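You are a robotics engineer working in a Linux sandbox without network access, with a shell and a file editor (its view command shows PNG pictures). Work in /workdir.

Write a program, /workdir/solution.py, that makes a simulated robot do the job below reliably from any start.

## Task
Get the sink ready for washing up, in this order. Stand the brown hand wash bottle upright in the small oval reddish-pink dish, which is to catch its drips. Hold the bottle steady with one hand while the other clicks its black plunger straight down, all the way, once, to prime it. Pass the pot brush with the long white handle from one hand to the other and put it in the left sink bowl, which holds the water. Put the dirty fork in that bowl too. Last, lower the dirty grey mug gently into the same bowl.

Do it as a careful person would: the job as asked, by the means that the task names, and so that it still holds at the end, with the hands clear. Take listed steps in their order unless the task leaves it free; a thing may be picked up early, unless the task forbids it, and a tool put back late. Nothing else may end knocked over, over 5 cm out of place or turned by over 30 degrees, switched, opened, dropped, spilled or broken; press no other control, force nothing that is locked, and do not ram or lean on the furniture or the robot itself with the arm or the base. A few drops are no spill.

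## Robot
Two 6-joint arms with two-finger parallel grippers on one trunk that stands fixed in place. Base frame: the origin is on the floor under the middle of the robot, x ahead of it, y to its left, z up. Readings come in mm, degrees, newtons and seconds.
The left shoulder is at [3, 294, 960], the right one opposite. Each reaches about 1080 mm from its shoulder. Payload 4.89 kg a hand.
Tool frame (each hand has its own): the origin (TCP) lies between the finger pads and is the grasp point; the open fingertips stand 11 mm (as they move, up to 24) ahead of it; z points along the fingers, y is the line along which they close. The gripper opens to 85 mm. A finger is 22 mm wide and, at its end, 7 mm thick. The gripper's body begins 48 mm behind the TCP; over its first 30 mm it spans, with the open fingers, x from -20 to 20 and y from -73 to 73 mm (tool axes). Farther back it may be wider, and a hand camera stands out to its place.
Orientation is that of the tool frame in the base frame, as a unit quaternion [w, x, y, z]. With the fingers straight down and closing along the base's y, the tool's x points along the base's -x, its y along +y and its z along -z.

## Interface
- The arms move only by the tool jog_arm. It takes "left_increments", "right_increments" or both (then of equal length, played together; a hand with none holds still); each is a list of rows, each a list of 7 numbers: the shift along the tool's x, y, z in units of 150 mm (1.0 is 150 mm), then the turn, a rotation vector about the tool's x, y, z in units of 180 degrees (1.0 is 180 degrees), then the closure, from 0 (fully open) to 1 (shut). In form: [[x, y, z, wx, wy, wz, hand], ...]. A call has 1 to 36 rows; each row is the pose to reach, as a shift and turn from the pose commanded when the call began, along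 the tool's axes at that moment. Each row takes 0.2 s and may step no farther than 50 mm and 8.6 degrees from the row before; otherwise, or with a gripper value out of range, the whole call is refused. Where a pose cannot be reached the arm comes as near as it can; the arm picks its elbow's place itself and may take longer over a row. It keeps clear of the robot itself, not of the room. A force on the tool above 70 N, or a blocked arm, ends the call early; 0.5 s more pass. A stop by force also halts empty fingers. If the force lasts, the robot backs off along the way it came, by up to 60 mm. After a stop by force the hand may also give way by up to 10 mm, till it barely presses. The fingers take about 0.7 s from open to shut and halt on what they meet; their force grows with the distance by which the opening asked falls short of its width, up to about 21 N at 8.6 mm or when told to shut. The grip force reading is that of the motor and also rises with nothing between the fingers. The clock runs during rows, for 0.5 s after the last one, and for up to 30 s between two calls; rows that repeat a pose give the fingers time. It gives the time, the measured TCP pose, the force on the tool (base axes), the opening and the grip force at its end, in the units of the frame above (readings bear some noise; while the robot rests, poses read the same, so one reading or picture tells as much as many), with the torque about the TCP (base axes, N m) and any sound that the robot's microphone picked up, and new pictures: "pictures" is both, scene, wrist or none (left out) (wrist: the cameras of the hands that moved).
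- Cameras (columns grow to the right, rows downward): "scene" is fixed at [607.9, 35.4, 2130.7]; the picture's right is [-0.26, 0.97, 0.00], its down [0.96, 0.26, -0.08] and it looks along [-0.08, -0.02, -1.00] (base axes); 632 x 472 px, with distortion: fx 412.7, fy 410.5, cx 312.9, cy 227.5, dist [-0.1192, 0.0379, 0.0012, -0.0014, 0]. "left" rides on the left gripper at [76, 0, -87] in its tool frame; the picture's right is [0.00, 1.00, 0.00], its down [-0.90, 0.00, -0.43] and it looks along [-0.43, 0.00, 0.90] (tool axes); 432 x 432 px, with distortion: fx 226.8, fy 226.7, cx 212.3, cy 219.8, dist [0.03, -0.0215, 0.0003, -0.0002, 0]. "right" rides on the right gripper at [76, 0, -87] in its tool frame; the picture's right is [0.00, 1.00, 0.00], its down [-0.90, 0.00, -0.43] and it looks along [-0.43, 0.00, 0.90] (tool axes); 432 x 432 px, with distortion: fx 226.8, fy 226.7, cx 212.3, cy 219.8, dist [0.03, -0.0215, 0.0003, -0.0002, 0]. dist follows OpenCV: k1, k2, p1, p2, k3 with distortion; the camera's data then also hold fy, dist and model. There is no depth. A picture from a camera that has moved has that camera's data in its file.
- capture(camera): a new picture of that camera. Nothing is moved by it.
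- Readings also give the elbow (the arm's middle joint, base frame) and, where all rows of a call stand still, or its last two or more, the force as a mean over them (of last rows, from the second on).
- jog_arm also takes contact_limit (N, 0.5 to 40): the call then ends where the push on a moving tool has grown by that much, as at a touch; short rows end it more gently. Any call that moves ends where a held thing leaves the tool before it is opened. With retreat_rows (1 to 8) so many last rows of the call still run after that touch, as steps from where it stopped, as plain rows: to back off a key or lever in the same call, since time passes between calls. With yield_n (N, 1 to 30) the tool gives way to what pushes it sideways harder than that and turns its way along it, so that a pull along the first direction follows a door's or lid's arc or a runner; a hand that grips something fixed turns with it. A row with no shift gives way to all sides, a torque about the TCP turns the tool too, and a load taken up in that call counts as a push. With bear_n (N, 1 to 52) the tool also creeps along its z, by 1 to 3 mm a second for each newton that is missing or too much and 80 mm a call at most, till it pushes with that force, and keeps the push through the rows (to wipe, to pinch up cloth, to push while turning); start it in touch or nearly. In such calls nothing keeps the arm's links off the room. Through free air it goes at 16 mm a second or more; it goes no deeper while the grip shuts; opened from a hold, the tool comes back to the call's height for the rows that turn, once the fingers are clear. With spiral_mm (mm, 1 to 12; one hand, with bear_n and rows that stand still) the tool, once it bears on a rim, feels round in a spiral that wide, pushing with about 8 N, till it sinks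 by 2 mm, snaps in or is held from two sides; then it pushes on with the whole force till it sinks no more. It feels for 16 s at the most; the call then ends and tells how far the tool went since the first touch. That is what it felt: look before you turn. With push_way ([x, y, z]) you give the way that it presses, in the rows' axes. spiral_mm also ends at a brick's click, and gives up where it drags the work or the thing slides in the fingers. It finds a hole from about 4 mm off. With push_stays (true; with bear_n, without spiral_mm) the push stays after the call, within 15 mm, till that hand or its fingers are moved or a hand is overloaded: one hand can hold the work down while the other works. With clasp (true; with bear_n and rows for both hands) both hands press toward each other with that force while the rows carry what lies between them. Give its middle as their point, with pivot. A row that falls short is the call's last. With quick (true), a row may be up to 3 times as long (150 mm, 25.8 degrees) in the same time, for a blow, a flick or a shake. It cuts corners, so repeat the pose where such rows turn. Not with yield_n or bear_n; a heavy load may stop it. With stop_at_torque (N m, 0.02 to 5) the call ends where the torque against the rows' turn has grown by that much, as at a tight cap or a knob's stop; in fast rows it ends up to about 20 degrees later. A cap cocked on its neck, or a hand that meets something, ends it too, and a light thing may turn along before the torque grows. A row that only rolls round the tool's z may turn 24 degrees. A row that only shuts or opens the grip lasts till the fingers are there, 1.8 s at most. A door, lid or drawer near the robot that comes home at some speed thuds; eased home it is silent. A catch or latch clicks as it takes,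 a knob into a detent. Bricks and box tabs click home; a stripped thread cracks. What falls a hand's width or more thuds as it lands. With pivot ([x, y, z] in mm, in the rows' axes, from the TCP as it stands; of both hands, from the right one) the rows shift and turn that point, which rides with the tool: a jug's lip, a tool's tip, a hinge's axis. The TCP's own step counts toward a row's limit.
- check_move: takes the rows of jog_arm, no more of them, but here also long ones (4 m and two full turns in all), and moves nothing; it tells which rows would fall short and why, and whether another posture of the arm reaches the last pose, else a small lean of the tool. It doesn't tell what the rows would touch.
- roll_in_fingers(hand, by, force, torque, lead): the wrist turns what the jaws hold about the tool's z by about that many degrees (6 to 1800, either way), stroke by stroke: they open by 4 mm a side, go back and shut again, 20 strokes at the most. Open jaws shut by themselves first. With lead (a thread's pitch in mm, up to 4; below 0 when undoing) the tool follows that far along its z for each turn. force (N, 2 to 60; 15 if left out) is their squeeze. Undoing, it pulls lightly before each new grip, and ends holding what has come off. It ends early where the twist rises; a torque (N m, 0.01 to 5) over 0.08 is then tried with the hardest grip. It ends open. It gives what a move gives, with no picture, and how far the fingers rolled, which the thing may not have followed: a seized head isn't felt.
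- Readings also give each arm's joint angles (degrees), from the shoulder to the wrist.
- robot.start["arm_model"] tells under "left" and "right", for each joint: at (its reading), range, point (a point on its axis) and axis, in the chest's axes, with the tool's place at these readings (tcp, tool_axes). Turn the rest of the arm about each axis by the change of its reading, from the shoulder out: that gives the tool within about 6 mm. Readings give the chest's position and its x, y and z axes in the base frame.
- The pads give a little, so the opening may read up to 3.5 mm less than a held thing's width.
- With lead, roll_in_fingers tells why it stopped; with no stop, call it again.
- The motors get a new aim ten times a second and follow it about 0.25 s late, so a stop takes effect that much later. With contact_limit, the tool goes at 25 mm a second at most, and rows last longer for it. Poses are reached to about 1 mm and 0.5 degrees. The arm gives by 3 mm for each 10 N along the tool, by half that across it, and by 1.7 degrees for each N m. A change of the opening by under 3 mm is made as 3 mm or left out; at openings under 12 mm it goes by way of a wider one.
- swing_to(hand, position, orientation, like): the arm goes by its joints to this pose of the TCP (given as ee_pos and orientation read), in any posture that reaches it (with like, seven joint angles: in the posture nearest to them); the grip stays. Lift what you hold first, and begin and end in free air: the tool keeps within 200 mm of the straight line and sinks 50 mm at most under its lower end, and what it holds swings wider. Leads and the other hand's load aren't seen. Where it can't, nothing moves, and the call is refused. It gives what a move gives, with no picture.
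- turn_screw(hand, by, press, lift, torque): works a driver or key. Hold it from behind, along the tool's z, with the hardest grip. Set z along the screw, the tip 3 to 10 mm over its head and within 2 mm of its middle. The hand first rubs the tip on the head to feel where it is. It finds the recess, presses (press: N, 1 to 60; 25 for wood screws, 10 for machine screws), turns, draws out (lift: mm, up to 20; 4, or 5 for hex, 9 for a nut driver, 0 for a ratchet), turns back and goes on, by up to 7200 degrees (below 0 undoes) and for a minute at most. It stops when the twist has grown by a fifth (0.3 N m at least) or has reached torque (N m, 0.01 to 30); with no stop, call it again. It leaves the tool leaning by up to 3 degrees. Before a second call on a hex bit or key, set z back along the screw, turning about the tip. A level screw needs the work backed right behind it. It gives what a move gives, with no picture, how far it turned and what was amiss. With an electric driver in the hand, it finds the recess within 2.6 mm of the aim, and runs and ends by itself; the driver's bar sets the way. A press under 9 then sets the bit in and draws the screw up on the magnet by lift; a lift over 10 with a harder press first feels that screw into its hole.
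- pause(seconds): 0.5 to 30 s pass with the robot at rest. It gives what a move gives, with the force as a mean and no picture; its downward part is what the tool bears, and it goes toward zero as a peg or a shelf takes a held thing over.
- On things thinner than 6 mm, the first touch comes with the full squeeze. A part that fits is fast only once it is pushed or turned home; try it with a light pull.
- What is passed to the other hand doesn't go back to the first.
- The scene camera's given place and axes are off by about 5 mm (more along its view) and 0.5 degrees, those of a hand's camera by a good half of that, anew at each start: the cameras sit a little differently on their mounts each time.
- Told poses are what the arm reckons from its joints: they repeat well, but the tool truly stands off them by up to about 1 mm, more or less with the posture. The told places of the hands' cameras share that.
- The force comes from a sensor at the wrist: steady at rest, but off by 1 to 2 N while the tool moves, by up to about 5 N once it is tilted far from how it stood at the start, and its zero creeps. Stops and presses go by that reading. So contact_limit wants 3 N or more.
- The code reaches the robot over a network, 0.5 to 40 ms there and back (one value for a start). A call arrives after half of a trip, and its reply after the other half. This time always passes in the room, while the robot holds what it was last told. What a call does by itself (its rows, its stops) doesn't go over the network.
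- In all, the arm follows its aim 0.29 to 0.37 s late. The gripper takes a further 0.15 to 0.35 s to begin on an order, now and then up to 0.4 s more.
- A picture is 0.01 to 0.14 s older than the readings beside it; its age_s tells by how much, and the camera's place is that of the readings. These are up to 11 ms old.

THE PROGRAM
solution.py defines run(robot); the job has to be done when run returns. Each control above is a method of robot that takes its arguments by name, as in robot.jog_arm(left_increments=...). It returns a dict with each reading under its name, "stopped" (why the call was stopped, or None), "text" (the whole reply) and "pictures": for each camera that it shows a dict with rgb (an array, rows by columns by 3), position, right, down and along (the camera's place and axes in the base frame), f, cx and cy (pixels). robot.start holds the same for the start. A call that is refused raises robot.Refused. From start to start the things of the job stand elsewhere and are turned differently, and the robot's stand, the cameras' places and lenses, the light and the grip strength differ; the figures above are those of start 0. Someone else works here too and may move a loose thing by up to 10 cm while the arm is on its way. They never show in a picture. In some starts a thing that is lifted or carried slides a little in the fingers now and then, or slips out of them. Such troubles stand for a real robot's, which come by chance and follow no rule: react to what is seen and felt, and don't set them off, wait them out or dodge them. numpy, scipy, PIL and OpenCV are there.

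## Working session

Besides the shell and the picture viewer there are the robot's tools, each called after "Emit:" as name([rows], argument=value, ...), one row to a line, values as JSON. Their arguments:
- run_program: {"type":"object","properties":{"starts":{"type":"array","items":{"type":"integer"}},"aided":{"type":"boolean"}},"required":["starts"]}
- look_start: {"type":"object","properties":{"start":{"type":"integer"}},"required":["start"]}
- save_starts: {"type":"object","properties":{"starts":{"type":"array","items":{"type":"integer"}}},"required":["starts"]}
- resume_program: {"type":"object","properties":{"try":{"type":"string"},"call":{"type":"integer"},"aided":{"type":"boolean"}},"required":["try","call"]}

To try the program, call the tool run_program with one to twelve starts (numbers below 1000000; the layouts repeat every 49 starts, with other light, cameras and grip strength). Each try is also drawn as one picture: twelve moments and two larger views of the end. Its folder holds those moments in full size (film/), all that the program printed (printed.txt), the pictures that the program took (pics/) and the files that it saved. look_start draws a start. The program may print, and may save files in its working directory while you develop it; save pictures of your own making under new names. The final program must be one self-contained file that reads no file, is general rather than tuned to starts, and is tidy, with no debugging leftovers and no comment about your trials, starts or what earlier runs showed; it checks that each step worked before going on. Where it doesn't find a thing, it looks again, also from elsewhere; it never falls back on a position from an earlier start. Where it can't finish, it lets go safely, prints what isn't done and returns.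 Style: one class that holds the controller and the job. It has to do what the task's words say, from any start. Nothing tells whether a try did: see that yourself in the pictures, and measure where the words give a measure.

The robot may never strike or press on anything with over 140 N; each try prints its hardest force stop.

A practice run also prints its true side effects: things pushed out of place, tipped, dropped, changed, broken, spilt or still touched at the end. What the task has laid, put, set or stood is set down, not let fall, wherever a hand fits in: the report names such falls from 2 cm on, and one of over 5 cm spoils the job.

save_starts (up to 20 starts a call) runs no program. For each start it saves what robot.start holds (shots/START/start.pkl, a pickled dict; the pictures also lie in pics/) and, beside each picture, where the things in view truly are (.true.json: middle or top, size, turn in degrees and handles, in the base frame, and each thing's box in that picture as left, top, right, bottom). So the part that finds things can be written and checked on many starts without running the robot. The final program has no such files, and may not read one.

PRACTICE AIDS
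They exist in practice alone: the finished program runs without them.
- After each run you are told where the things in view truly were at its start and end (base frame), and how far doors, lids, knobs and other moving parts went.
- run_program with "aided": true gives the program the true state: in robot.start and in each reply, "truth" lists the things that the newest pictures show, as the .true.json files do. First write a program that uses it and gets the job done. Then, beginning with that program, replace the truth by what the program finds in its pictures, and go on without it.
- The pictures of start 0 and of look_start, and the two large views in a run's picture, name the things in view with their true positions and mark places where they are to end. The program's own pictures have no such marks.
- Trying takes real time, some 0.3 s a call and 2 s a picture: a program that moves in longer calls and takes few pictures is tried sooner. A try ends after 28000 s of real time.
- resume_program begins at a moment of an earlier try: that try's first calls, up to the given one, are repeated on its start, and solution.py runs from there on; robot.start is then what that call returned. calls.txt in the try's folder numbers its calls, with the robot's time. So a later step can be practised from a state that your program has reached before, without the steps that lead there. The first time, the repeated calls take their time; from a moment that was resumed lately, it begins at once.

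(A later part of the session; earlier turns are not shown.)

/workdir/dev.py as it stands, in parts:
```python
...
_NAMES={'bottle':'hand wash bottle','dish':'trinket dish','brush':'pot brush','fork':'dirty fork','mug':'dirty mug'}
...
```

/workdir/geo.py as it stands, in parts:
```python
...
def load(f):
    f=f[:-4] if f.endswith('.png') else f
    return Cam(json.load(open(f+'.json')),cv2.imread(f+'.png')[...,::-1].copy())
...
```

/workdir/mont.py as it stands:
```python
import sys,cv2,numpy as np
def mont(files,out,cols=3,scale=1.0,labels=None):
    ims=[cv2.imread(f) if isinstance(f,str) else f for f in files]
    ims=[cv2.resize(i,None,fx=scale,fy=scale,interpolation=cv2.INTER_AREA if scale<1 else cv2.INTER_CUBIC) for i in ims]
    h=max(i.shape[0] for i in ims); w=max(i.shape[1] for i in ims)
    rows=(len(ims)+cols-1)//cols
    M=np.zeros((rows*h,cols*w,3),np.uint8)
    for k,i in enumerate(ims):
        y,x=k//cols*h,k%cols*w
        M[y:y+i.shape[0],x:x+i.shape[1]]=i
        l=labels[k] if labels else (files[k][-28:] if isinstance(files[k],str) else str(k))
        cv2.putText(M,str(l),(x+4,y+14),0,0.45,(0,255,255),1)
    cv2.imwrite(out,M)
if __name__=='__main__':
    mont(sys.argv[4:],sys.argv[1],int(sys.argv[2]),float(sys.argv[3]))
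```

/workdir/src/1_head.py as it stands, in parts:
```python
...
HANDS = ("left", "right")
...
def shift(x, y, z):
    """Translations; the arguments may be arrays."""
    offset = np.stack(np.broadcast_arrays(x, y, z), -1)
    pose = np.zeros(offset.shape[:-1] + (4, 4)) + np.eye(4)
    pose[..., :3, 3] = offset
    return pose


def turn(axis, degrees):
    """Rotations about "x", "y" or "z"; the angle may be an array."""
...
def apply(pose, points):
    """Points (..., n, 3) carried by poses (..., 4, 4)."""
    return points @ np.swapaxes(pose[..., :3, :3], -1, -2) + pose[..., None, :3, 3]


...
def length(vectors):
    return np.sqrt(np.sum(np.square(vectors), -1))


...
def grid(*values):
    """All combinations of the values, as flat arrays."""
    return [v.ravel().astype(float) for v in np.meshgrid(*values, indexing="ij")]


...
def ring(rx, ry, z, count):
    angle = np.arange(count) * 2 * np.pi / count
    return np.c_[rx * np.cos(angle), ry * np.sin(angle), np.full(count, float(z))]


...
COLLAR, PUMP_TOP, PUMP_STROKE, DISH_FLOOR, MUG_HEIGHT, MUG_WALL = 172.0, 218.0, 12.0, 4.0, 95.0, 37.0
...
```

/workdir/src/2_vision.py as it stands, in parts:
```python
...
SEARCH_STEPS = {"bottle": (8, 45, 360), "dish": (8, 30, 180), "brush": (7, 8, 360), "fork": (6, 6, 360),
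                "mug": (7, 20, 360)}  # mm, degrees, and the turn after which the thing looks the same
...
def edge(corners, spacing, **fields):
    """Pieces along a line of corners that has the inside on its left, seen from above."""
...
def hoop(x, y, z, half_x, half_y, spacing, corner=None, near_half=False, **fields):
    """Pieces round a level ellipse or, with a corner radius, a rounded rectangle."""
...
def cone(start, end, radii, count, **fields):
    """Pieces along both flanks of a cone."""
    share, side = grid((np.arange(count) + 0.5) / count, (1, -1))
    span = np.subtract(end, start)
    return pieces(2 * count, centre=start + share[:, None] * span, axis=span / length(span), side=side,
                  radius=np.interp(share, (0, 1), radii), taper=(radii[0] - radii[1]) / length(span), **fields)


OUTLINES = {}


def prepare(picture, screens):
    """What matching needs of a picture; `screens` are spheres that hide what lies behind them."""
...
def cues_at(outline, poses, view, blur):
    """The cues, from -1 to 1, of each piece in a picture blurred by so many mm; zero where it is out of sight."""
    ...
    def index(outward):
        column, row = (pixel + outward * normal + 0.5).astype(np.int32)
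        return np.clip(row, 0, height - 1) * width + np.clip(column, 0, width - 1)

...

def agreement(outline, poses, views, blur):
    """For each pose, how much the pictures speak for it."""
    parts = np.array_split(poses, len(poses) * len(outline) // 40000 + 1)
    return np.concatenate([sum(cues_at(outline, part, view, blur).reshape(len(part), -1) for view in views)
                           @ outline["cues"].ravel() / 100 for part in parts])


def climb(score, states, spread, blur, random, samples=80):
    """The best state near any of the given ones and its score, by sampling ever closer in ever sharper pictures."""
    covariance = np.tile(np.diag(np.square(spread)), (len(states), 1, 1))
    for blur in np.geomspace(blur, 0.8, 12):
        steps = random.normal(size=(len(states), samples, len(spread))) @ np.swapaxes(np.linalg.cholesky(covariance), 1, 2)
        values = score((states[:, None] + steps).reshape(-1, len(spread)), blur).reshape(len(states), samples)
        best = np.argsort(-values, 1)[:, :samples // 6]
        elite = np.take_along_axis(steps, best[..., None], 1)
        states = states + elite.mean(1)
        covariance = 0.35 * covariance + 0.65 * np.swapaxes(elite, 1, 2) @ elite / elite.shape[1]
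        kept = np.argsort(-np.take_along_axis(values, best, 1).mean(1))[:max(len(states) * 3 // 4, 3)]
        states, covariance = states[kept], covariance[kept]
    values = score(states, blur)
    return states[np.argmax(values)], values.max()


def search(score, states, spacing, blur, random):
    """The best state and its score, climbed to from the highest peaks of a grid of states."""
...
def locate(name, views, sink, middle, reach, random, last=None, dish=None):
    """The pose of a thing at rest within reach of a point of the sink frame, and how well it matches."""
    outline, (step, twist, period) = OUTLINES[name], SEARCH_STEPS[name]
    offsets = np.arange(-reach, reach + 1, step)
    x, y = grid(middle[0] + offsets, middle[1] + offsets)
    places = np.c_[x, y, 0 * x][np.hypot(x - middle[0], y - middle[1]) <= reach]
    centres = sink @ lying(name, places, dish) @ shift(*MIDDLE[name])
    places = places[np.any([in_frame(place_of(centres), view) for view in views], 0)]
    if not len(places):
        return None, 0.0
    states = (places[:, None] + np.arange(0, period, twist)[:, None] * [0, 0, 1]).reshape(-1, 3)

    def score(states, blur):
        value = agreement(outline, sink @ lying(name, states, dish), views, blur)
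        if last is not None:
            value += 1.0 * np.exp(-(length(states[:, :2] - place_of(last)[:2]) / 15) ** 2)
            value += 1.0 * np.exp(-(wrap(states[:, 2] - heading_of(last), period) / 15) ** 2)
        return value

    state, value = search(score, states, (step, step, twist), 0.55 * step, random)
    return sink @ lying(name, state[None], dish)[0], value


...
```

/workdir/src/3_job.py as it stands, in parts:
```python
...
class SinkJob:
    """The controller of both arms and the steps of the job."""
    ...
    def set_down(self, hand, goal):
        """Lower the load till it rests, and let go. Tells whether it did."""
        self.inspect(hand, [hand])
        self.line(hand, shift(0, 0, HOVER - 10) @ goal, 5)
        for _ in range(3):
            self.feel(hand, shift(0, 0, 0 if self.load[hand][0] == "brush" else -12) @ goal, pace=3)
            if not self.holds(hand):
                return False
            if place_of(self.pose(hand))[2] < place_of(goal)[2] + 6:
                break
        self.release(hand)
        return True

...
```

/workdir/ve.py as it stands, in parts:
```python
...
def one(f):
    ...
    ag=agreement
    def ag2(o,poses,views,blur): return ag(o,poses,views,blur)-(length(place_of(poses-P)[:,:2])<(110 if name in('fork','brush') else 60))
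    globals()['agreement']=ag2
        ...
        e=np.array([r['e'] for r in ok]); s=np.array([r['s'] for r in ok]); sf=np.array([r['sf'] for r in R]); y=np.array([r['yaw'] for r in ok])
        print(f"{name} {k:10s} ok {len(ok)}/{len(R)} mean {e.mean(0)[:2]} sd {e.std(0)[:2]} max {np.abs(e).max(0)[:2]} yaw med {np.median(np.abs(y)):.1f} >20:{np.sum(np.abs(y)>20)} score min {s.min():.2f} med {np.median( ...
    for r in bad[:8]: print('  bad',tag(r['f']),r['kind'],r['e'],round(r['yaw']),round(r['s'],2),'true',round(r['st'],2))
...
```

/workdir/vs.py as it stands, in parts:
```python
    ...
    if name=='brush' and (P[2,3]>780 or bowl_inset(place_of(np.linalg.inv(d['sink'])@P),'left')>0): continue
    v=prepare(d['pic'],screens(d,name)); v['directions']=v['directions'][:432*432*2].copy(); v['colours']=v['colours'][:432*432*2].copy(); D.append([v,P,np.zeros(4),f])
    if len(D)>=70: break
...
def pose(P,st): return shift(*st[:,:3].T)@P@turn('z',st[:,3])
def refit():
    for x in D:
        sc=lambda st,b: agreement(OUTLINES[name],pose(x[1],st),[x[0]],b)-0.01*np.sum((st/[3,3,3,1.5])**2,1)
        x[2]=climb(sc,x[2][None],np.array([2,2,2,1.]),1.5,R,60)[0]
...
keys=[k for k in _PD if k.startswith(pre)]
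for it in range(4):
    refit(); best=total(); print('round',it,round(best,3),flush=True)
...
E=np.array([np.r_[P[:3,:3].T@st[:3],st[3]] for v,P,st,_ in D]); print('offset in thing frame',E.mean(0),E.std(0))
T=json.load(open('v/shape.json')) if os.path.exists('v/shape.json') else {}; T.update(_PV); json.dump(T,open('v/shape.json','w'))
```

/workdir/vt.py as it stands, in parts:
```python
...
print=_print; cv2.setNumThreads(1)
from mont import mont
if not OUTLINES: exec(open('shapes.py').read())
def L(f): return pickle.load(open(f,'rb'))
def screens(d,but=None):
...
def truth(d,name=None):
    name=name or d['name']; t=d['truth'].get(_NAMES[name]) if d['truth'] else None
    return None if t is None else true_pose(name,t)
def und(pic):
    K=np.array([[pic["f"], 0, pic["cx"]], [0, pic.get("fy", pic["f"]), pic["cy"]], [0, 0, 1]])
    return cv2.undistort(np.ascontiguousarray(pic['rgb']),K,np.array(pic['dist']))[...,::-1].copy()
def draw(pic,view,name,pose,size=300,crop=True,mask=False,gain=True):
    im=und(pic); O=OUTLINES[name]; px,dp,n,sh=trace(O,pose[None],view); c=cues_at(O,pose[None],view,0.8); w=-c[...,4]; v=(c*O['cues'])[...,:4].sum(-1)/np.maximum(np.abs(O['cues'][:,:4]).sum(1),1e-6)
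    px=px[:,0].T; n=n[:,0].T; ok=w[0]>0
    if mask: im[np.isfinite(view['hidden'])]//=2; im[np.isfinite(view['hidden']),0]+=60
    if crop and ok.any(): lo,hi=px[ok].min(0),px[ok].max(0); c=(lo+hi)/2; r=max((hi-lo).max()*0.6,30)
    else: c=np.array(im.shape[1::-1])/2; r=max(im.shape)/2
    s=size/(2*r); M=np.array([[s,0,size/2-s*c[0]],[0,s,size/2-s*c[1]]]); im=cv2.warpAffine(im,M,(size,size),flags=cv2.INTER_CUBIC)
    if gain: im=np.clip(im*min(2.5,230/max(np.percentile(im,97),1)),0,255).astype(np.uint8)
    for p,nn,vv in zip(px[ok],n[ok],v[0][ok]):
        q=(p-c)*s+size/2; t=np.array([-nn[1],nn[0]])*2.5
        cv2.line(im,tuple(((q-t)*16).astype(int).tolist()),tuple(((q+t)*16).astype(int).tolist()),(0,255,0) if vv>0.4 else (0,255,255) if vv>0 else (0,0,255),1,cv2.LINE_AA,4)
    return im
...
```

View /workdir/v/a.png

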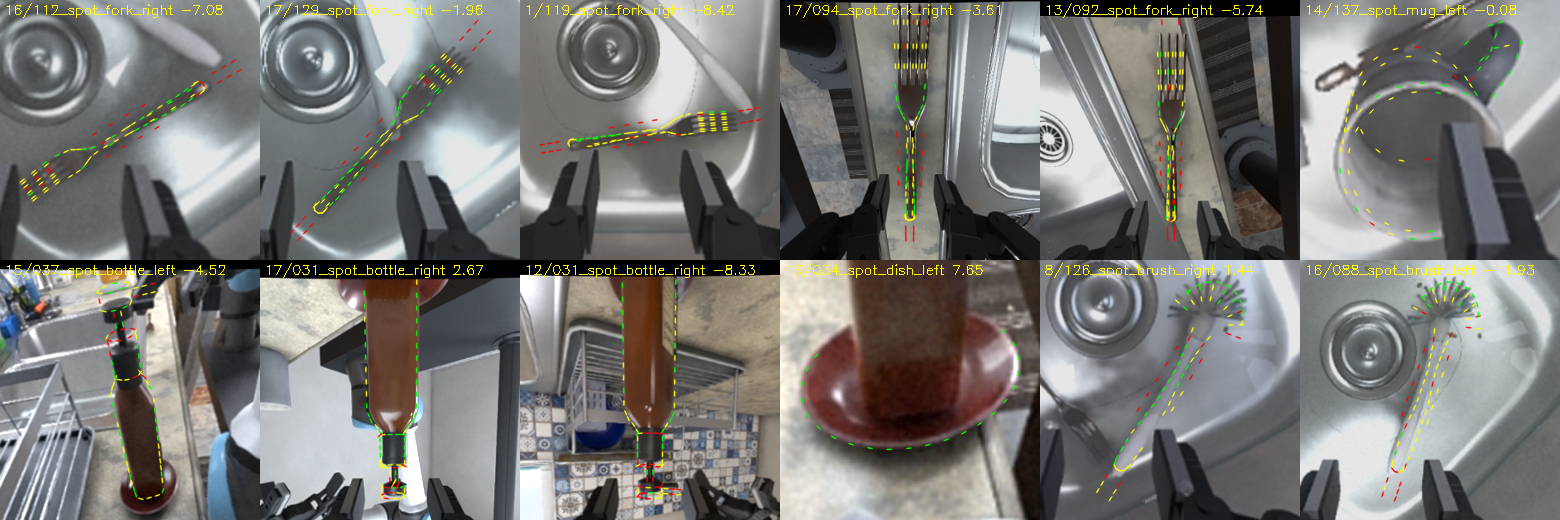

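```bash
cd /workdir && cat > t11.py <<'EOF'
exec(open('vt.py').read().split("if __name__")[0])
S=[pickle.load(open(f'shots/{s}/start.pkl','rb')) for s in range(60)]
p=S[0]['pictures']['left']; T=SinkJob.pose(type('x',(),{'reading':S[0]}),'left'); v=prepare(p,np.zeros((0,4))); M=np.linalg.inv(T)@v['camera']; print(M.round(3)*[100,100,100,1]); print([ (round(s['pictures']['left']['f'],1),round(s['pictures']['left']['cx'],1),round(s['pictures']['right']['cx'],1),s['left_width']) for s in S[:4]])
def pr(P): c=apply(np.linalg.inv(M),np.array(P,float))@v['lens'].T; return c[:,:2]/c[:,2:]
ims=[]
for im in [np.median([und(s['pictures']['left']) for s in S],0).astype(np.uint8)]+[und(S[i]['pictures'][h]) for i,h in ((3,'left'),(7,'right'))]:
    k=4; x0,y0=30,240; c=cv2.resize(im[y0:y0+130,x0:x0+130],None,fx=k,fy=k,interpolation=cv2.INTER_CUBIC); c=(255*(c/255.)**.6).astype(np.uint8)
    for P in [(11,-42.5,11),(-11,-42.5,11),(11,-49.5,11),(11,-42.5,-26),(-11,-42.5,-26),(11,-49.5,-26)]:
        q=(pr([P])[0]-[x0,y0]+.5)*k-.5; cv2.circle(c,tuple(q.astype(int).tolist()),3,(0,0,255),-1)
    ims.append(c)
cv2.imwrite('v/a.png',np.hstack(ims))
EOF
python3 t11.py
```

```text
[[ -0.1 -90.3 -43.   77.1]
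 [100.   -0.   -0.1   0.1]
 [  0.  -43.   90.3 -86.7]
 [  0.    0.    0.    1. ]]
[(226.8, 212.3, 212.3, 85.3), (226.8, 212.3, 212.3, 85.2), (226.8, 212.3, 212.3, 85.3), (226.8, 212.3, 212.3, 85.2)]
```

View /workdir/v/a.png

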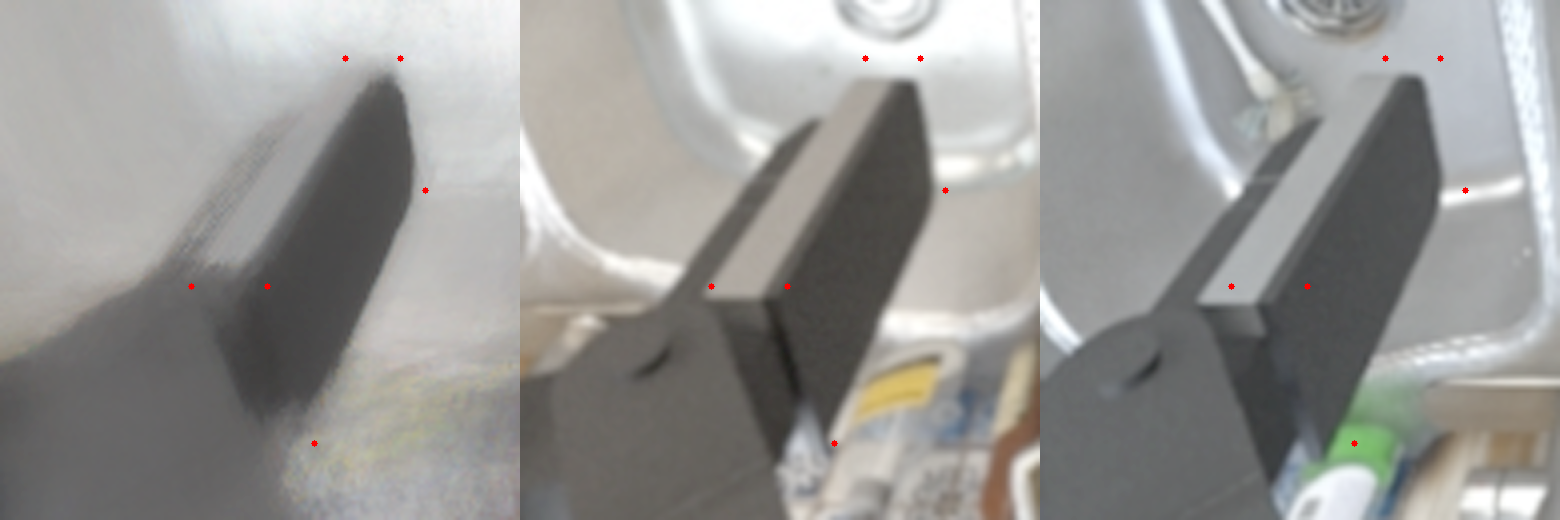

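```bash
cd /workdir && cat >> src/2_vision.py <<'EOF'


def mount_error(picture, tool, opening, random):
    """How far a hand's camera sits off its told place, in the tool frame, judged by the open finger pads."""
    inner, outer, tip, heel = opening / 2, opening / 2 + PAD[1], PAD[3], PAD[3] - PAD[2]
    corners = np.array([(-PAD[0], inner, heel + 8), (-PAD[0], inner, tip), (PAD[0], inner, tip), (PAD[0], inner, heel),
                        (PAD[0], outer, heel), (PAD[0], outer, tip), (PAD[0], inner, tip)])
    outline = np.concatenate([edge(corners[i:i + 2] * (1, side, 1), min(length(corners[i + 1] - corners[i]) / 4, 4),
                                   cues=(30, 0, 0, 0, 0)) for i in range(6) for side in (1, -1)])
    views, offsets = [prepare(picture, np.zeros((0, 4)))], np.arange(-9, 9.1, 1.5)

    def score(states, blur):
        return agreement(outline, tool @ shift(*-states.T), views, blur / 2) - np.sum(states ** 2, 1) / 100

    return search(score, np.transpose(grid(offsets, offsets, offsets)), (1.5, 1.5, 1.5), 2.0, random)
EOF
cat > t12.py <<'EOF'
exec(open('vt.py').read().split("if __name__")[0])
S=[pickle.load(open(f'shots/{s}/start.pkl','rb')) for s in range(19)]; R=np.random.default_rng(0)
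def cal(s,h): return mount_error(S[s]['pictures'][h],SinkJob.pose(type('x',(),{'reading':S[s]}),h),S[s][h+'_width'],R)
for PAD in ([11,7,37.5,9],[11,6.5,37.5,9],[11,7.5,37.5,9],[11,7,36.5,9],[11,7,38.5,9],[10.5,7,37.5,9],[11.5,7,37.5,9]):
    C=[cal(s,h) for s in range(8) for h in HANDS]; print(PAD,np.mean([c[1] for c in C]).round(2),np.mean([c[0] for c in C],0),np.std([c[0] for c in C],0))
EOF
timeout 500 python3 t12.py
```

```text
[11, 7, 37.5, 9] 9.54 [-1.2  0.2  0.3] [2.4 1.8 3.1]
[11, 6.5, 37.5, 9] 10.36 [-1.1  0.4 -0.3] [2.  1.8 2.9]
[11, 7.5, 37.5, 9] 9.64 [-2.   0.2  0.6] [2.3 1.9 2.8]
[11, 7, 36.5, 9] 9.78 [-0.5  0.3  0.2] [2.2 1.9 2.9]
[11, 7, 38.5, 9] 10.29 [-1.6  0.3 -0.2] [2.2 1.8 2.5]
[10.5, 7, 37.5, 9] 10.05 [-0.5  0.3  0.2] [2.2 1.8 2.7]
[11.5, 7, 37.5, 9] 9.78 [-1.7  0.3  0.6] [2.2 1.9 2.8]
```

```bash
cd /workdir && cat > t12.py <<'EOF'
exec(open('vt.py').read().split("if __name__")[0])
S=[pickle.load(open(f'shots/{s}/start.pkl','rb')) for s in range(60)]; R=np.random.default_rng(0)
_prep=prepare; CACHE={}
def prepare(p,sc):
    if len(sc): return _prep(p,sc)
    if id(p) not in CACHE:
        if len(CACHE)>20: return _prep(p,sc)
        CACHE[id(p)]=_prep(p,sc)
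    return CACHE[id(p)]
def cal(s,h): return mount_error(S[s]['pictures'][h],SinkJob.pose(type('x',(),{'reading':S[s]}),h),S[s][h+'_width'],R)
PAD=[10.5,6.5,37.5,9]
for k in (1,2,0,1,2):
    vals={}; x0=PAD[k]
    for dx in (-.5,0,.5):
        PAD[k]=x0+dx; vals[PAD[k]]=np.mean([cal(s,h)[1] for s in range(8) for h in HANDS])
    PAD[k]=max(vals,key=vals.get)
print(PAD,vals)
C={(s,h):cal(s,h) for s in range(60) for h in HANDS}; E=np.array([c[0] for c in C.values()]); print('mean',E.mean(0),'sd',E.std(0),'max',np.abs(E).max(0),'score',np.percentile([c[1] for c in C.values()],[0,5,50]))
pickle.dump(C,open('v/cal.pkl','wb'))
rows=[]
for name in ('mug','dish','bottle','fork'):
  fs=sorted(f for tg in ('find','spot') for f in glob.glob(f'runs/0*/lab_*_{tg}_{name}_*')); R.shuffle(fs)
  for f in fs[:45]:
    d=L(f); P=truth(d); s=int(f.split('start')[1].split('/')[0])
    if P is None or d['truth'][_NAMES[name]]['tilt']>2 or P[2,3]<900: continue
    T=d['tools'][d['cam']]; v=prepare(d['pic'],screens(d,name)); e=C[s,d['cam']][0]; r=[]
    for k in (0,1):
        w=dict(v); w['camera']=shift(*(k*T[:3,:3]@e))@v['camera']
        st,sc=climb(lambda st,b: agreement(OUTLINES[name],shift(*st[:,:3].T)@P@turn('z',st[:,3]),[w],b)-.02*np.sum((st/4)**2,1),np.zeros((3,4)),np.array([3,3,3,1.]),3,R)
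        r.append(T[:3,:3].T@st[:3])
    rows.append((name,r))
  X=np.array([r for n,r in rows if n==name]); print(name,len(X),'raw mean',np.median(X[:,0],0),'sd',X[:,0].std(0),'| cal mean',np.median(X[:,1],0),'sd',X[:,1].std(0),'max',np.abs(X[:,1]).max(0))
EOF
timeout 570 python3 t12.py
```

```text
[11.0, 5.5, 38.0, 9] {37.5: np.float64(12.106595540719955), 38.0: np.float64(13.31661487285532), 38.5: np.float64(13.185407524764207)}
mean [-1.9 -0.1 -0.3] sd [2.  1.9 2.8] max [7.  4.9 8.5] score [10.5 12.2 13.4]
mug 38 raw mean [ 1.3 -0.3 -0. ] sd [2.  1.4 2.3] | cal mean [-1.   0.  -0.1] sd [1.5 1.1 1.2] max [3.1 2.2 2.8]
dish 40 raw mean [-1.  -0.1  7.7] sd [3.2 1.8 5.8] | cal mean [-2.6 -0.5  9. ] sd [2.5 1.3 5.3] max [ 6.7  2.5 15.5]
bottle 45 raw mean [ 0.7 -0.1  1. ] sd [3.3 2.3 4.1] | cal mean [-1.1 -0.7  0.6] sd [1.6 0.9 2.5] max [5.9 2.6 9.4]
fork 35 raw mean [-0.7  1.7  2.1] sd [3.  2.1 5.7] | cal mean [-2.7 -0.2  1.3] sd [1.9 1.1 4.3] max [ 6.7  4.  10.7]
```

```bash
cd /workdir && python3 - <<'EOF'
s=open('src/2_vision.py').read()
a=s.index("    inner, outer, tip, heel"); b=s.index("    views, offsets = [prepare(picture, np.zeros")
s=s[:a]+'''    half, rubber, thick, tip, heel = PAD
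    face = [(-half, 0, heel + 8), (-half, 0, tip), (half, 0, tip)]
    flank = [(half, rubber, tip), (half, rubber, heel), (half, thick, heel), (half, thick, tip), (half, rubber, tip)]
    lines = np.array([*zip(face, face[1:]), *zip(flank, flank[1:])]) + (0, opening / 2, 0)
    outline = np.concatenate([edge(line * (1, side, 1), min(length(line[1] - line[0]) / 4, 4), cues=(30, 0, 0, 0, 0))
                              for line in lines for side in (1, -1)])
'''+s[b:]
open('src/2_vision.py','w').write(s)
t=open('t12.py').read()
t=t.replace("PAD=[10.5,6.5,37.5,9]","PAD=[11,1,7,9,-28.5]").replace("for k in (1,2,0,1,2):","for k in (1,2,4,1,2,4,0):")
t=t[:t.index("rows=[]")]
open('t13.py','w').write(t)
EOF
timeout 570 python3 t13.py
```

```text
[11, 1.0, 6.0, 9, -29.0] {10.5: np.float64(13.652724901264452), 11: np.float64(14.51584964747687), 11.5: np.float64(13.97608043963804)}
mean [-1.1 -0.  -1. ] sd [2.1 1.9 2.8] max [6.2 5.1 9.9] score [12.1 13.4 14.7]
```

```bash
cd /workdir && python3 - <<'EOF'
s=open('src/2_vision.py').read()
s=s.replace("    half, rubber, thick, tip, heel = PAD\n","    half, rubber, thick, tip, heel = 11.0, 1.0, 6.0, 10.0, -28.0\n")
open('src/2_vision.py','w').write(s)
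open('vc.py','w').write('''exec(open('vt.py').read().split("if __name__")[0])
R=np.random.default_rng(0); C={}
for s in range(60):
    S=pickle.load(open(f'shots/{s}/start.pkl','rb'))
    for h in HANDS: C[s,h]=mount_error(S['pictures'][h],SinkJob.pose(type('x',(),{'reading':S}),h),S[h+'_width'],R)
pickle.dump(C,open('v/cal.pkl','wb')); print(np.mean([c[0] for c in C.values()],0))
''')
v=open('vt.py').read()
v=v.replace("def L(f): return pickle.load(open(f,'rb'))","""CAL=pickle.load(open('v/cal.pkl','rb'))
def L(f):
    d=pickle.load(open(f,'rb')); s=int(f.split('start')[1].split('/')[0])
    if d['cam'] in HANDS:
        e=d['mount'][d['cam']] if 'mount' in d else CAL[s,d['cam']][0]
        d['pic']=dict(d['pic'],position=np.array(d['pic']['position'])+d['tools'][d['cam']][:3,:3]@e)
    return d""")
open('vt.py','w').write(v)
h=open('shapes.py').read()
import re
h=re.sub(r"      x_beyond=.*\n","",h)
open('shapes.py','w').write(h)
s=open('vs.py').read()
s=s.replace("-0.01*np.sum((st/[3,3,3,1.5])**2,1)","-0.25*np.sum((st/([3,3,3,1.5] if name=='brush' else [1.5,1.5,1.2,1]))**2,1)").replace("-2e-5*","-5e-4*").replace("range(4):","range(3):")
s=s.replace("D.append([v,P,np.zeros(4),f])","D.append([v,P,np.zeros(4),d['tools'][d['cam']]])")
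s=s.replace("T=json.load","E=np.array([T[:3,:3].T@st[:3] for v,P,st,T in D]); print('in tool frame',E.mean(0),E.std(0))\nT=json.load")
s=s.replace("json.dump(T,open('v/shape.json','w'))","json.dump(T,open('v/shape.json','w'))").replace("T=json.load(open('v/shape.json')) if os.path.exists('v/shape.json') else {}; T.update(_PV)","T=json.load(open('v/shape.json')); T.update(_PV)")
open('vs.py','w').write(s)
EOF
timeout 200 python3 vc.py; (timeout 300 python3 vs.py fork; timeout 100 python3 vs.py dish;  timeout 200 python3 vs.py mug) > v/s1.txt 2>&1 & (timeout 300 python3 vs.py bottle; timeout 200 python3 vs.py brush) > v/s2.txt 2>&1; wait; grep -hv "round [12]" v/s1.txt v/s2.txt
```

```text
[-1.1 -0.   0. ]
round 0 10.516
11.621 {'w0': 5.0, 'z0': 3, 'w1': 5.0, 'z1': 10, 'w2': 3.0, 'z2': 6.0, 's3': 15.0, 'w3': 2.0, 'z3': 12, 's4': 22, 'w4': 3.5, 'z4': 9, 's5': 38, 'w5': 11, 'z5': 8.0, 'w6': 12.5, 'z6': 5.0, 'end': -97.5, 'gap': 7, 'gap2': 6.3, 'z7': 1, 'tip': 98, 'z8': 22, 'r7': 1.3, 'r8': 1.2}
offset in thing frame [ 0.2  0.1  0.1 -0. ] [1.2 1.  0.7 0.4]
in tool frame [-0.8 -0.2 -0.2] [0.9 0.9 0.7]
round 0 8.96
9.525 {'z': 18, 'a': 54, 'b': 40}
offset in thing frame [-0.2  0.2 -0.5  0. ] [0.9 1.  0.5 0.4]
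in tool frame [0.1 0.1 0.5] [1.  0.9 0.6]
round 0 11.948
12.041 {'ro': 39.5, 'ri': 35.5, 'H': 95, 'w': 6.5, 'z0': 85.0, 'x1': 61.0, 'z1': 78, 'x2': 74, 'z2': 56.0, 'x3': 65.0, 'z3': 32, 'z4': 23.0, 'r0': 39, 'r1': 39, 'zf': 2, 'rf': 38.0}
offset in thing frame [ 1.5 -0.1  0.3 -0. ] [1.1 1.4 0.8 0.5]
in tool frame [ 0.1  0.4 -0.2] [1.6 1.6 0.8]
round 0 8.367
8.781 {'r': 12, 'a': 24.5, 'b': 20.5, 'zs': 131, 'zc': 155, 'zt': 187, 'rc': 12.5, 'zh': 208, 'zp': 218, 'rh': 12, 'a1': 22, 'b1': 19.0, 'a2': 14, 'b2': 14, 't1': 2.5, 't2': 4.0, 'z0': 3.5, 'rs': 3, 'n0': 211.5, 'n1': 210.5, 'rn': 2.5}
offset in thing frame [-0.2  0.3 -0.6 -0. ] [0.8 0.8 0.8 0.5]
in tool frame [ 0.1 -0.2  0.5] [1.  0.8 0.8]
round 0 9.964
10.484 {'r0': 7.5, 'r1': 9, 'r2': 6.5, 'r3': 4, 'r4': 6.5, 'r5': 10.0, 'end': -108, 'knob': 42.0, 'y0': 1, 'z0': 0, 'y1': 0, 'y2': -3.0, 'y3': -1.5, 'y4': 0, 'y5': 1, 'z5': 2.0, 'o': 62, 'o2': 69.0}
offset in thing frame [ 1.4  0.6  1.  -0. ] [1.6 1.  2.  0.4]
in tool frame [ 1.4 -0.5 -1. ] [1.6 1.  1.9]
```

```bash
cd /workdir
python3 - <<'EOF'
s=open('src/2_vision.py').read()
s=s.replace("OUTLINES = {}\n",'''def dish_outline():
    return hoop(0, 0, 18, 54, 40, 9, cues=(55, 0, 50, 0, 45), probe=5)


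def bottle_outline():
    return np.concatenate([
        hoop(0, 0, 2, 23.5, 19.5, 12, corner=12, near_half=True, cues=(25, 0, 10, 10, 18)),
        cone((0, 0, 6), (0, 0, 131), (12, 12), 11, corner=(12.5, 8.5), cues=(25, 0, 18, 10, 25), probe=5),
        cone((0, 0, 131), (0, 0, 143), (14.5, 9.5), 2, corner=(10, 7), cues=(38, 0, 20, 10, 30), probe=4),
        cone((0, 0, 143), (0, 0, 155), (16, 8), 2, corner=(2, 2), cues=(38, 0, 20, 10, 30), probe=4),
        hoop(0, 0, 155, 12.5, 12.5, 8, near_half=True, cues=(60, 0, 0, 0, 28)),
        cone((0, 0, 156), (0, 0, 187), (12.5, 12.5), 4, cues=(75, -16, 0, 0, 25)),
        hoop(0, 0, 187, 12.5, 12.5, 10, cues=(50, 0, 0, 0, 17)),
        cone((0, 0, 190), (0, 0, 205), (3, 3), 2, cues=(90, -20, 0, 0, 32), probe=2.5),
        hoop(0, 0, 208, 12, 12, 9, near_half=True, cues=(40, 0, 0, 0, 10)),
        cone((0, 0, 208), (0, 0, PUMP_TOP), (12, 12), 1, cues=(120, -25, 0, 0, 50)),
        hoop(0, 0, PUMP_TOP, 12, 12, 9, cues=(45, 0, 0, 0, 12)),
        cone((0, -14, 211.5), (0, -34, 210.5), (2.5, 2.5), 3, cues=(40, -10, 0, 0, 15), probe=2.5)])


def mug_outline():
    handle = [(42, 0, 85), (61, 0, 78), (74, 0, 56), (65, 0, 32), (42, 0, 23)]
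    upper = {"cues": (50, 0, 0, -30, 20), "facing": (1, 0, 1), "probe": 4}
    lower = {"cues": (25, -10, 0, -15, 15), "facing": (1, 0, 0.4), "probe": 4}
    return np.concatenate([
        hoop(0, 0, MUG_HEIGHT, 39.5, 39.5, 11, cues=(55, 25, 0, 0, 33), probe=2),
        hoop(0, 0, MUG_HEIGHT, 35.5, 35.5, 11, cues=(35, -25, 10, 20, 21), probe=2),
        cone((0, 0, 5), (0, 0, 90), (39, 39), 5, cues=(35, 0, 0, 0, 20)),
        hoop(0, 0, 2, 38, 38, 14, near_half=True, cues=(20, 0, 0, 0, 12)),
        hoop(0, 0, 10, 34, 34, 16, cues=(15, -10, 0, 0, 9), probe=8),
        *(cone(*handle[i:i + 2], (6.5, 6.5), count, **part)
          for i, (count, part) in enumerate([(3, upper), (2, upper), (2, lower), (1, lower)]))])


def fork_outline(heights):
    """The outline of a fork whose tail, handle, neck, head and tips lie at the given heights."""
    along, half = np.array([-94, -70, -20, 15, 22, 38, 56]), np.array([5, 5, 3, 2, 3.5, 11, 12.5])
    height = np.interp(np.r_[along, 60, 98], (-94, -70, 15, 58, 98), heights)
    rim = np.c_[along, half, height[:-2]]

    def sides(corners, spacing, cues, probe=2):
        return [edge(line, spacing, cues=cues, probe=probe) for line in (corners * (1, -1, 1), corners[::-1])]

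    return np.concatenate([
        hoop(-92, 0, height[0], 5.5, 5.5, 4, cues=(130, 0, 20, 0, 62), probe=2)[2:7],
        *sides(rim[:3], 10, (30, -12, 25, 0, 30)), *sides(rim[2:5], 10, (45, 0, 45, 0, 42)),
        *sides(rim[:4] * (1, 0, 1) + (0, 3, 0), 20, (25, 0, 25, -10, 5), probe=4.5),
        *sides(rim[4:6], 5, (60, 0, 55, 0, 42)), *sides(rim[5:], 10, (40, -25, 50, 0, 55)),
        *(cone((60, 7 * y, height[-2]), (98, 6.3 * y, height[-1]), (1.3, 1.2), 3, cues=(30, 0, 10, 0, 19), probe=1.6)
          for y in (-1.5, -0.5, 0.5, 1.5))])


def brush_outline(bend):
    """The outline of a brush whose handle bows to the left by `bend`."""
    spine = np.c_[(-103, -70, -25, 15, 42, 58), bend * np.array([-0.3, 0, 1, 0.5, 0, -0.3]), np.zeros(6)]
    radii, fan = (7.5, 9, 6.5, 4, 6.5, 10), ring(1, 1, 0, 18)[np.arange(-4, 5)]
    cues = [(75, 0, 15, -12, 47)] * 2 + [(80, 0, 0, -12, 47)] * 2 + [(70, 0, 0, 45, 34)]
    return np.concatenate([
        hoop(-101, spine[0, 1], 0, 7, 7, 5, cues=(90, 15, 0, 0, 40))[2:7],
        *(cone(*spine[i:i + 2], radii[i:i + 2], count, cues=cues[i]) for i, count in enumerate((3, 4, 4, 3, 2))),
        *(edge((62, 0, 0) + np.outer((20, 40), way), 10, cues=(55, 0, 0, 0, 18)) for way in fan),
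        edge((69, 0, 0) + 32 * fan, 10, cues=(0, -50, -15, 15, 31), probe=15)])


OUTLINES = {"dish": [dish_outline()], "bottle": [bottle_outline()], "mug": [mug_outline()],
            "fork": [fork_outline((3, 8, 11, 3, 22)), fork_outline((3, 6, 12, 19, 2))],  # face up, face down
            "brush": [brush_outline(bend) for bend in (-3, 0, 3)]}
''')
a=s.index("def agreement("); b=s.index("def climb(")
s=s[:a]+'''def agreement(outlines, poses, views, blur):
    """For each pose, how much the pictures speak for the best of the outlines."""
    def total(outline, part):
        cues = sum(cues_at(outline, part, view, blur) for view in views)
        return cues.reshape(len(part), -1) @ outline["cues"].ravel() / 100

    parts = np.array_split(poses, len(poses) // 400 + 1)
    return np.concatenate([np.max([total(outline, part) for outline in outlines], 0) for part in parts])


'''+s[b:]
s=s.replace("    outline, (step, twist, period) = OUTLINES[name], SEARCH_STEPS[name]\n","    step, twist, period = SEARCH_STEPS[name]\n").replace("agreement(outline, sink @ lying","agreement(OUTLINES[name], sink @ lying").replace("agreement(outline, tool @","agreement([outline], tool @")
open('src/2_vision.py','w').write(s)
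v=open('vt.py').read()
v=v.replace("O=OUTLINES[name]; px","O=max(OUTLINES[name],key=lambda o:agreement([o],pose[None],[view],.8)[0]); px")
open('vt.py','w').write(v)
v=open('ve.py').read()
v=v.replace("views,blur)-(length","views,blur)-99*(length").replace("score min {s.min():.2f} med {np.median(s):.2f} | false med {np.median(sf):.2f} max {sf.max():.2f}","score min {s.min():.1f} med {np.median(s):.1f} | false med {np.median(sf):.1f} max {sf.max():.1f}").replace("bad[:8]","bad[:5]")
open('ve.py','w').write(v)
EOF
for n in dish mug bottle fork brush; do timeout 280 python3 ve.py $n 130 110 f; done
```

```text
dish dish-far   ok 12/12 mean [-0.2 -0.1] sd [2.  1.7] max [3.6 3.2] yaw med 2.8 >20:0 score min 8.3 med 9.0 | false med 0.2 max 3.7 t 0.2
dish far        ok 28/28 mean [-0.5  0.8] sd [1.8 2. ] max [5.5 7.5] yaw med 2.3 >20:0 score min 8.3 med 13.1 | false med 0.0 max 1.9 t 0.2
mug bowl       ok 8/9 mean [ 1.9 -0.2] sd [2.3 2. ] max [6.2 3.3] yaw med 1.3 >20:2 score min 5.7 med 10.0 | false med 0.3 max 4.6 t 0.3
mug far        ok 16/16 mean [1.2 0.1] sd [1.  1.5] max [3.3 3.4] yaw med 0.4 >20:1 score min 18.8 med 21.5 | false med 0.0 max 1.4 t 0.3
mug mid        ok 34/38 mean [1.1 0.3] sd [0.7 1.4] max [2.5 2.9] yaw med 4.9 >20:14 score min 8.1 med 14.5 | false med 0.3 max 1.5 t 0.3
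mug near       ok 3/7 mean [ 2.3 -0.6] sd [0.2 0.5] max [2.5 1.2] yaw med 54.9 >20:2 score min 7.9 med 8.1 | false med 0.4 max 1.0 t 0.4
  bad 14/137_spot_mug_left bowl [ 73.9 105.5   1. ] -52 0.59 true 2.94
  bad 16/118_spot_mug_left mid [      0.8     -88.1 -100910. ] 71 0.0 true 6.64
  bad 8/135_spot_mug_left mid [ 41.9 -95.2   0. ] -144 0.27 true 5.63
  bad 8/143_spot_mug_left mid [ 62.8 -92.7   0. ] -174 0.28 true 4.73
  bad 9/127_spot_mug_left mid [69.7 95.7  0. ] -112 0.01 true 4.76
bottle dish-far   ok 7/10 mean [0.6 1.5] sd [5.7 3.8] max [9.3 5.8] yaw med 6.6 >20:1 score min 7.5 med 9.3 | false med 0.0 max 0.5 t 0.2
bottle dish-mid   ok 34/40 mean [ 0.3 -0.3] sd [1.9 2.2] max [5.3 7.8] yaw med 2.5 >20:3 score min 5.9 med 10.9 | false med 0.0 max 1.3 t 0.2
bottle dish-near  ok 9/10 mean [0.  0.1] sd [2.2 1.7] max [3.9 3.3] yaw med 3.0 >20:1 score min 6.8 med 8.4 | false med 0.4 max 0.5 t 0.2
bottle far        ok 11/13 mean [-0.1  0.9] sd [1.5 2.9] max [2.4 6.8] yaw med 33.8 >20:6 score min 7.4 med 8.7 | false med 0.0 max 1.1 t 0.2
bottle mid        ok 20/28 mean [-1.6  0.8] sd [3.6 4.7] max [ 9.  11.5] yaw med 4.8 >20:2 score min 7.8 med 9.2 | false med 1.0 max 1.6 t 0.2
bottle near       ok 7/9 mean [-0.8  1.2] sd [0.9 1.6] max [2.1 4.1] yaw med 2.3 >20:2 score min 7.8 med 9.4 | false med 0.4 max 0.9 t 0.2
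  bad 11/040_spot_bottle_left dish-far [    -85.3     -45.  -100932. ] 71 0.55 true -7.27
  bad 15/037_spot_bottle_left dish-far [-15.   2.   0.] -7 9.29 true 1.52
  bad 7/032_spot_bottle_left dish-far [-11.8  -8.3   0. ] -23 7.39 true 3.09
  bad 1/036_spot_bottle_left dish-mid [     81.1      46.8 -100914. ] -39 0.0 true -1.88
  bad 12/031_spot_bottle_right dish-mid [-14.3   8.8   0. ] 6 8.49 true 4.41
fork bowl       ok 17/19 mean [-2.4 -0.4] sd [2.7 2.5] max [7.7 4.8] yaw med 0.4 >20:0 score min 2.2 med 7.2 | false med 0.5 max 1.8 t 1.1
fork far        ok 18/18 mean [1.  0.4] sd [1.9 0.9] max [4.  2.4] yaw med 0.3 >20:0 score min 8.2 med 13.6 | false med 0.6 max 3.4 t 1.0
fork mid        ok 40/42 mean [0.7 0.1] sd [2.1 0.7] max [4.7 1.9] yaw med 0.3 >20:0 score min 8.9 med 13.6 | false med 0.8 max 3.4 t 1.1
fork near       ok 13/14 mean [-0.4 -0.1] sd [3.9 0.6] max [10.6  1.3] yaw med 0.3 >20:0 score min 6.2 med 11.5 | false med 1.1 max 3.5 t 1.1
  bad 13/110_spot_fork_right bowl [ -45.  -120.7  166. ] -71 0.0 true -15.11
  bad 16/112_spot_fork_right bowl [ 35.8 115.4   1. ] 70 0.21 true -11.01
  bad 6/077_spot_fork_right mid [121.9 -51.9   0. ] 173 0.24 true -2.84
  bad 6/079_spot_fork_right mid [133.2  14.4   0. ] 88 0.91 true -0.83
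  bad 8/113_spot_fork_right near [-120.8   33.6    0. ] 180 2.95 true 6.82
brush bowl       ok 27/30 mean [-0.1  2.2] sd [4.2 2.5] max [7.8 9.2] yaw med 1.2 >20:0 score min 1.4 med 6.4 | false med 0.8 max 2.3 t 0.9
brush far        ok 17/17 mean [1.4 1.6] sd [1.6 1.1] max [4.4 2.9] yaw med 0.4 >20:0 score min 7.7 med 9.3 | false med 0.9 max 2.7 t 0.9
brush mid        ok 31/32 mean [1.3 0.4] sd [2.1 0.8] max [5.3 2.1] yaw med 0.2 >20:0 score min 8.3 med 10.0 | false med 0.8 max 3.5 t 0.8
brush near       ok 4/13 mean [2.4 0.1] sd [0.8 0.8] max [3.5 1. ] yaw med 0.1 >20:0 score min 5.6 med 9.7 | false med 1.1 max 1.9 t 0.8
  bad 12/148_spot_brush_left bowl [ -83.9 -102.     2. ] 24 1.43 true -2.9
  bad 16/088_spot_brush_left bowl [ -78.3 -103.2    4. ] 162 -3.67 true -1.0
  bad 17/153_spot_brush_right bowl [  41.6 -147.4   25. ] 88 1.24 true -11.15
  bad 1/067_spot_brush_right mid [139.7 -12.1   0. ] -105 0.57 true 5.18
  bad 1/069_spot_brush_right near [-76.7  98.7   0. ] 131 1.17 true 2.3
```

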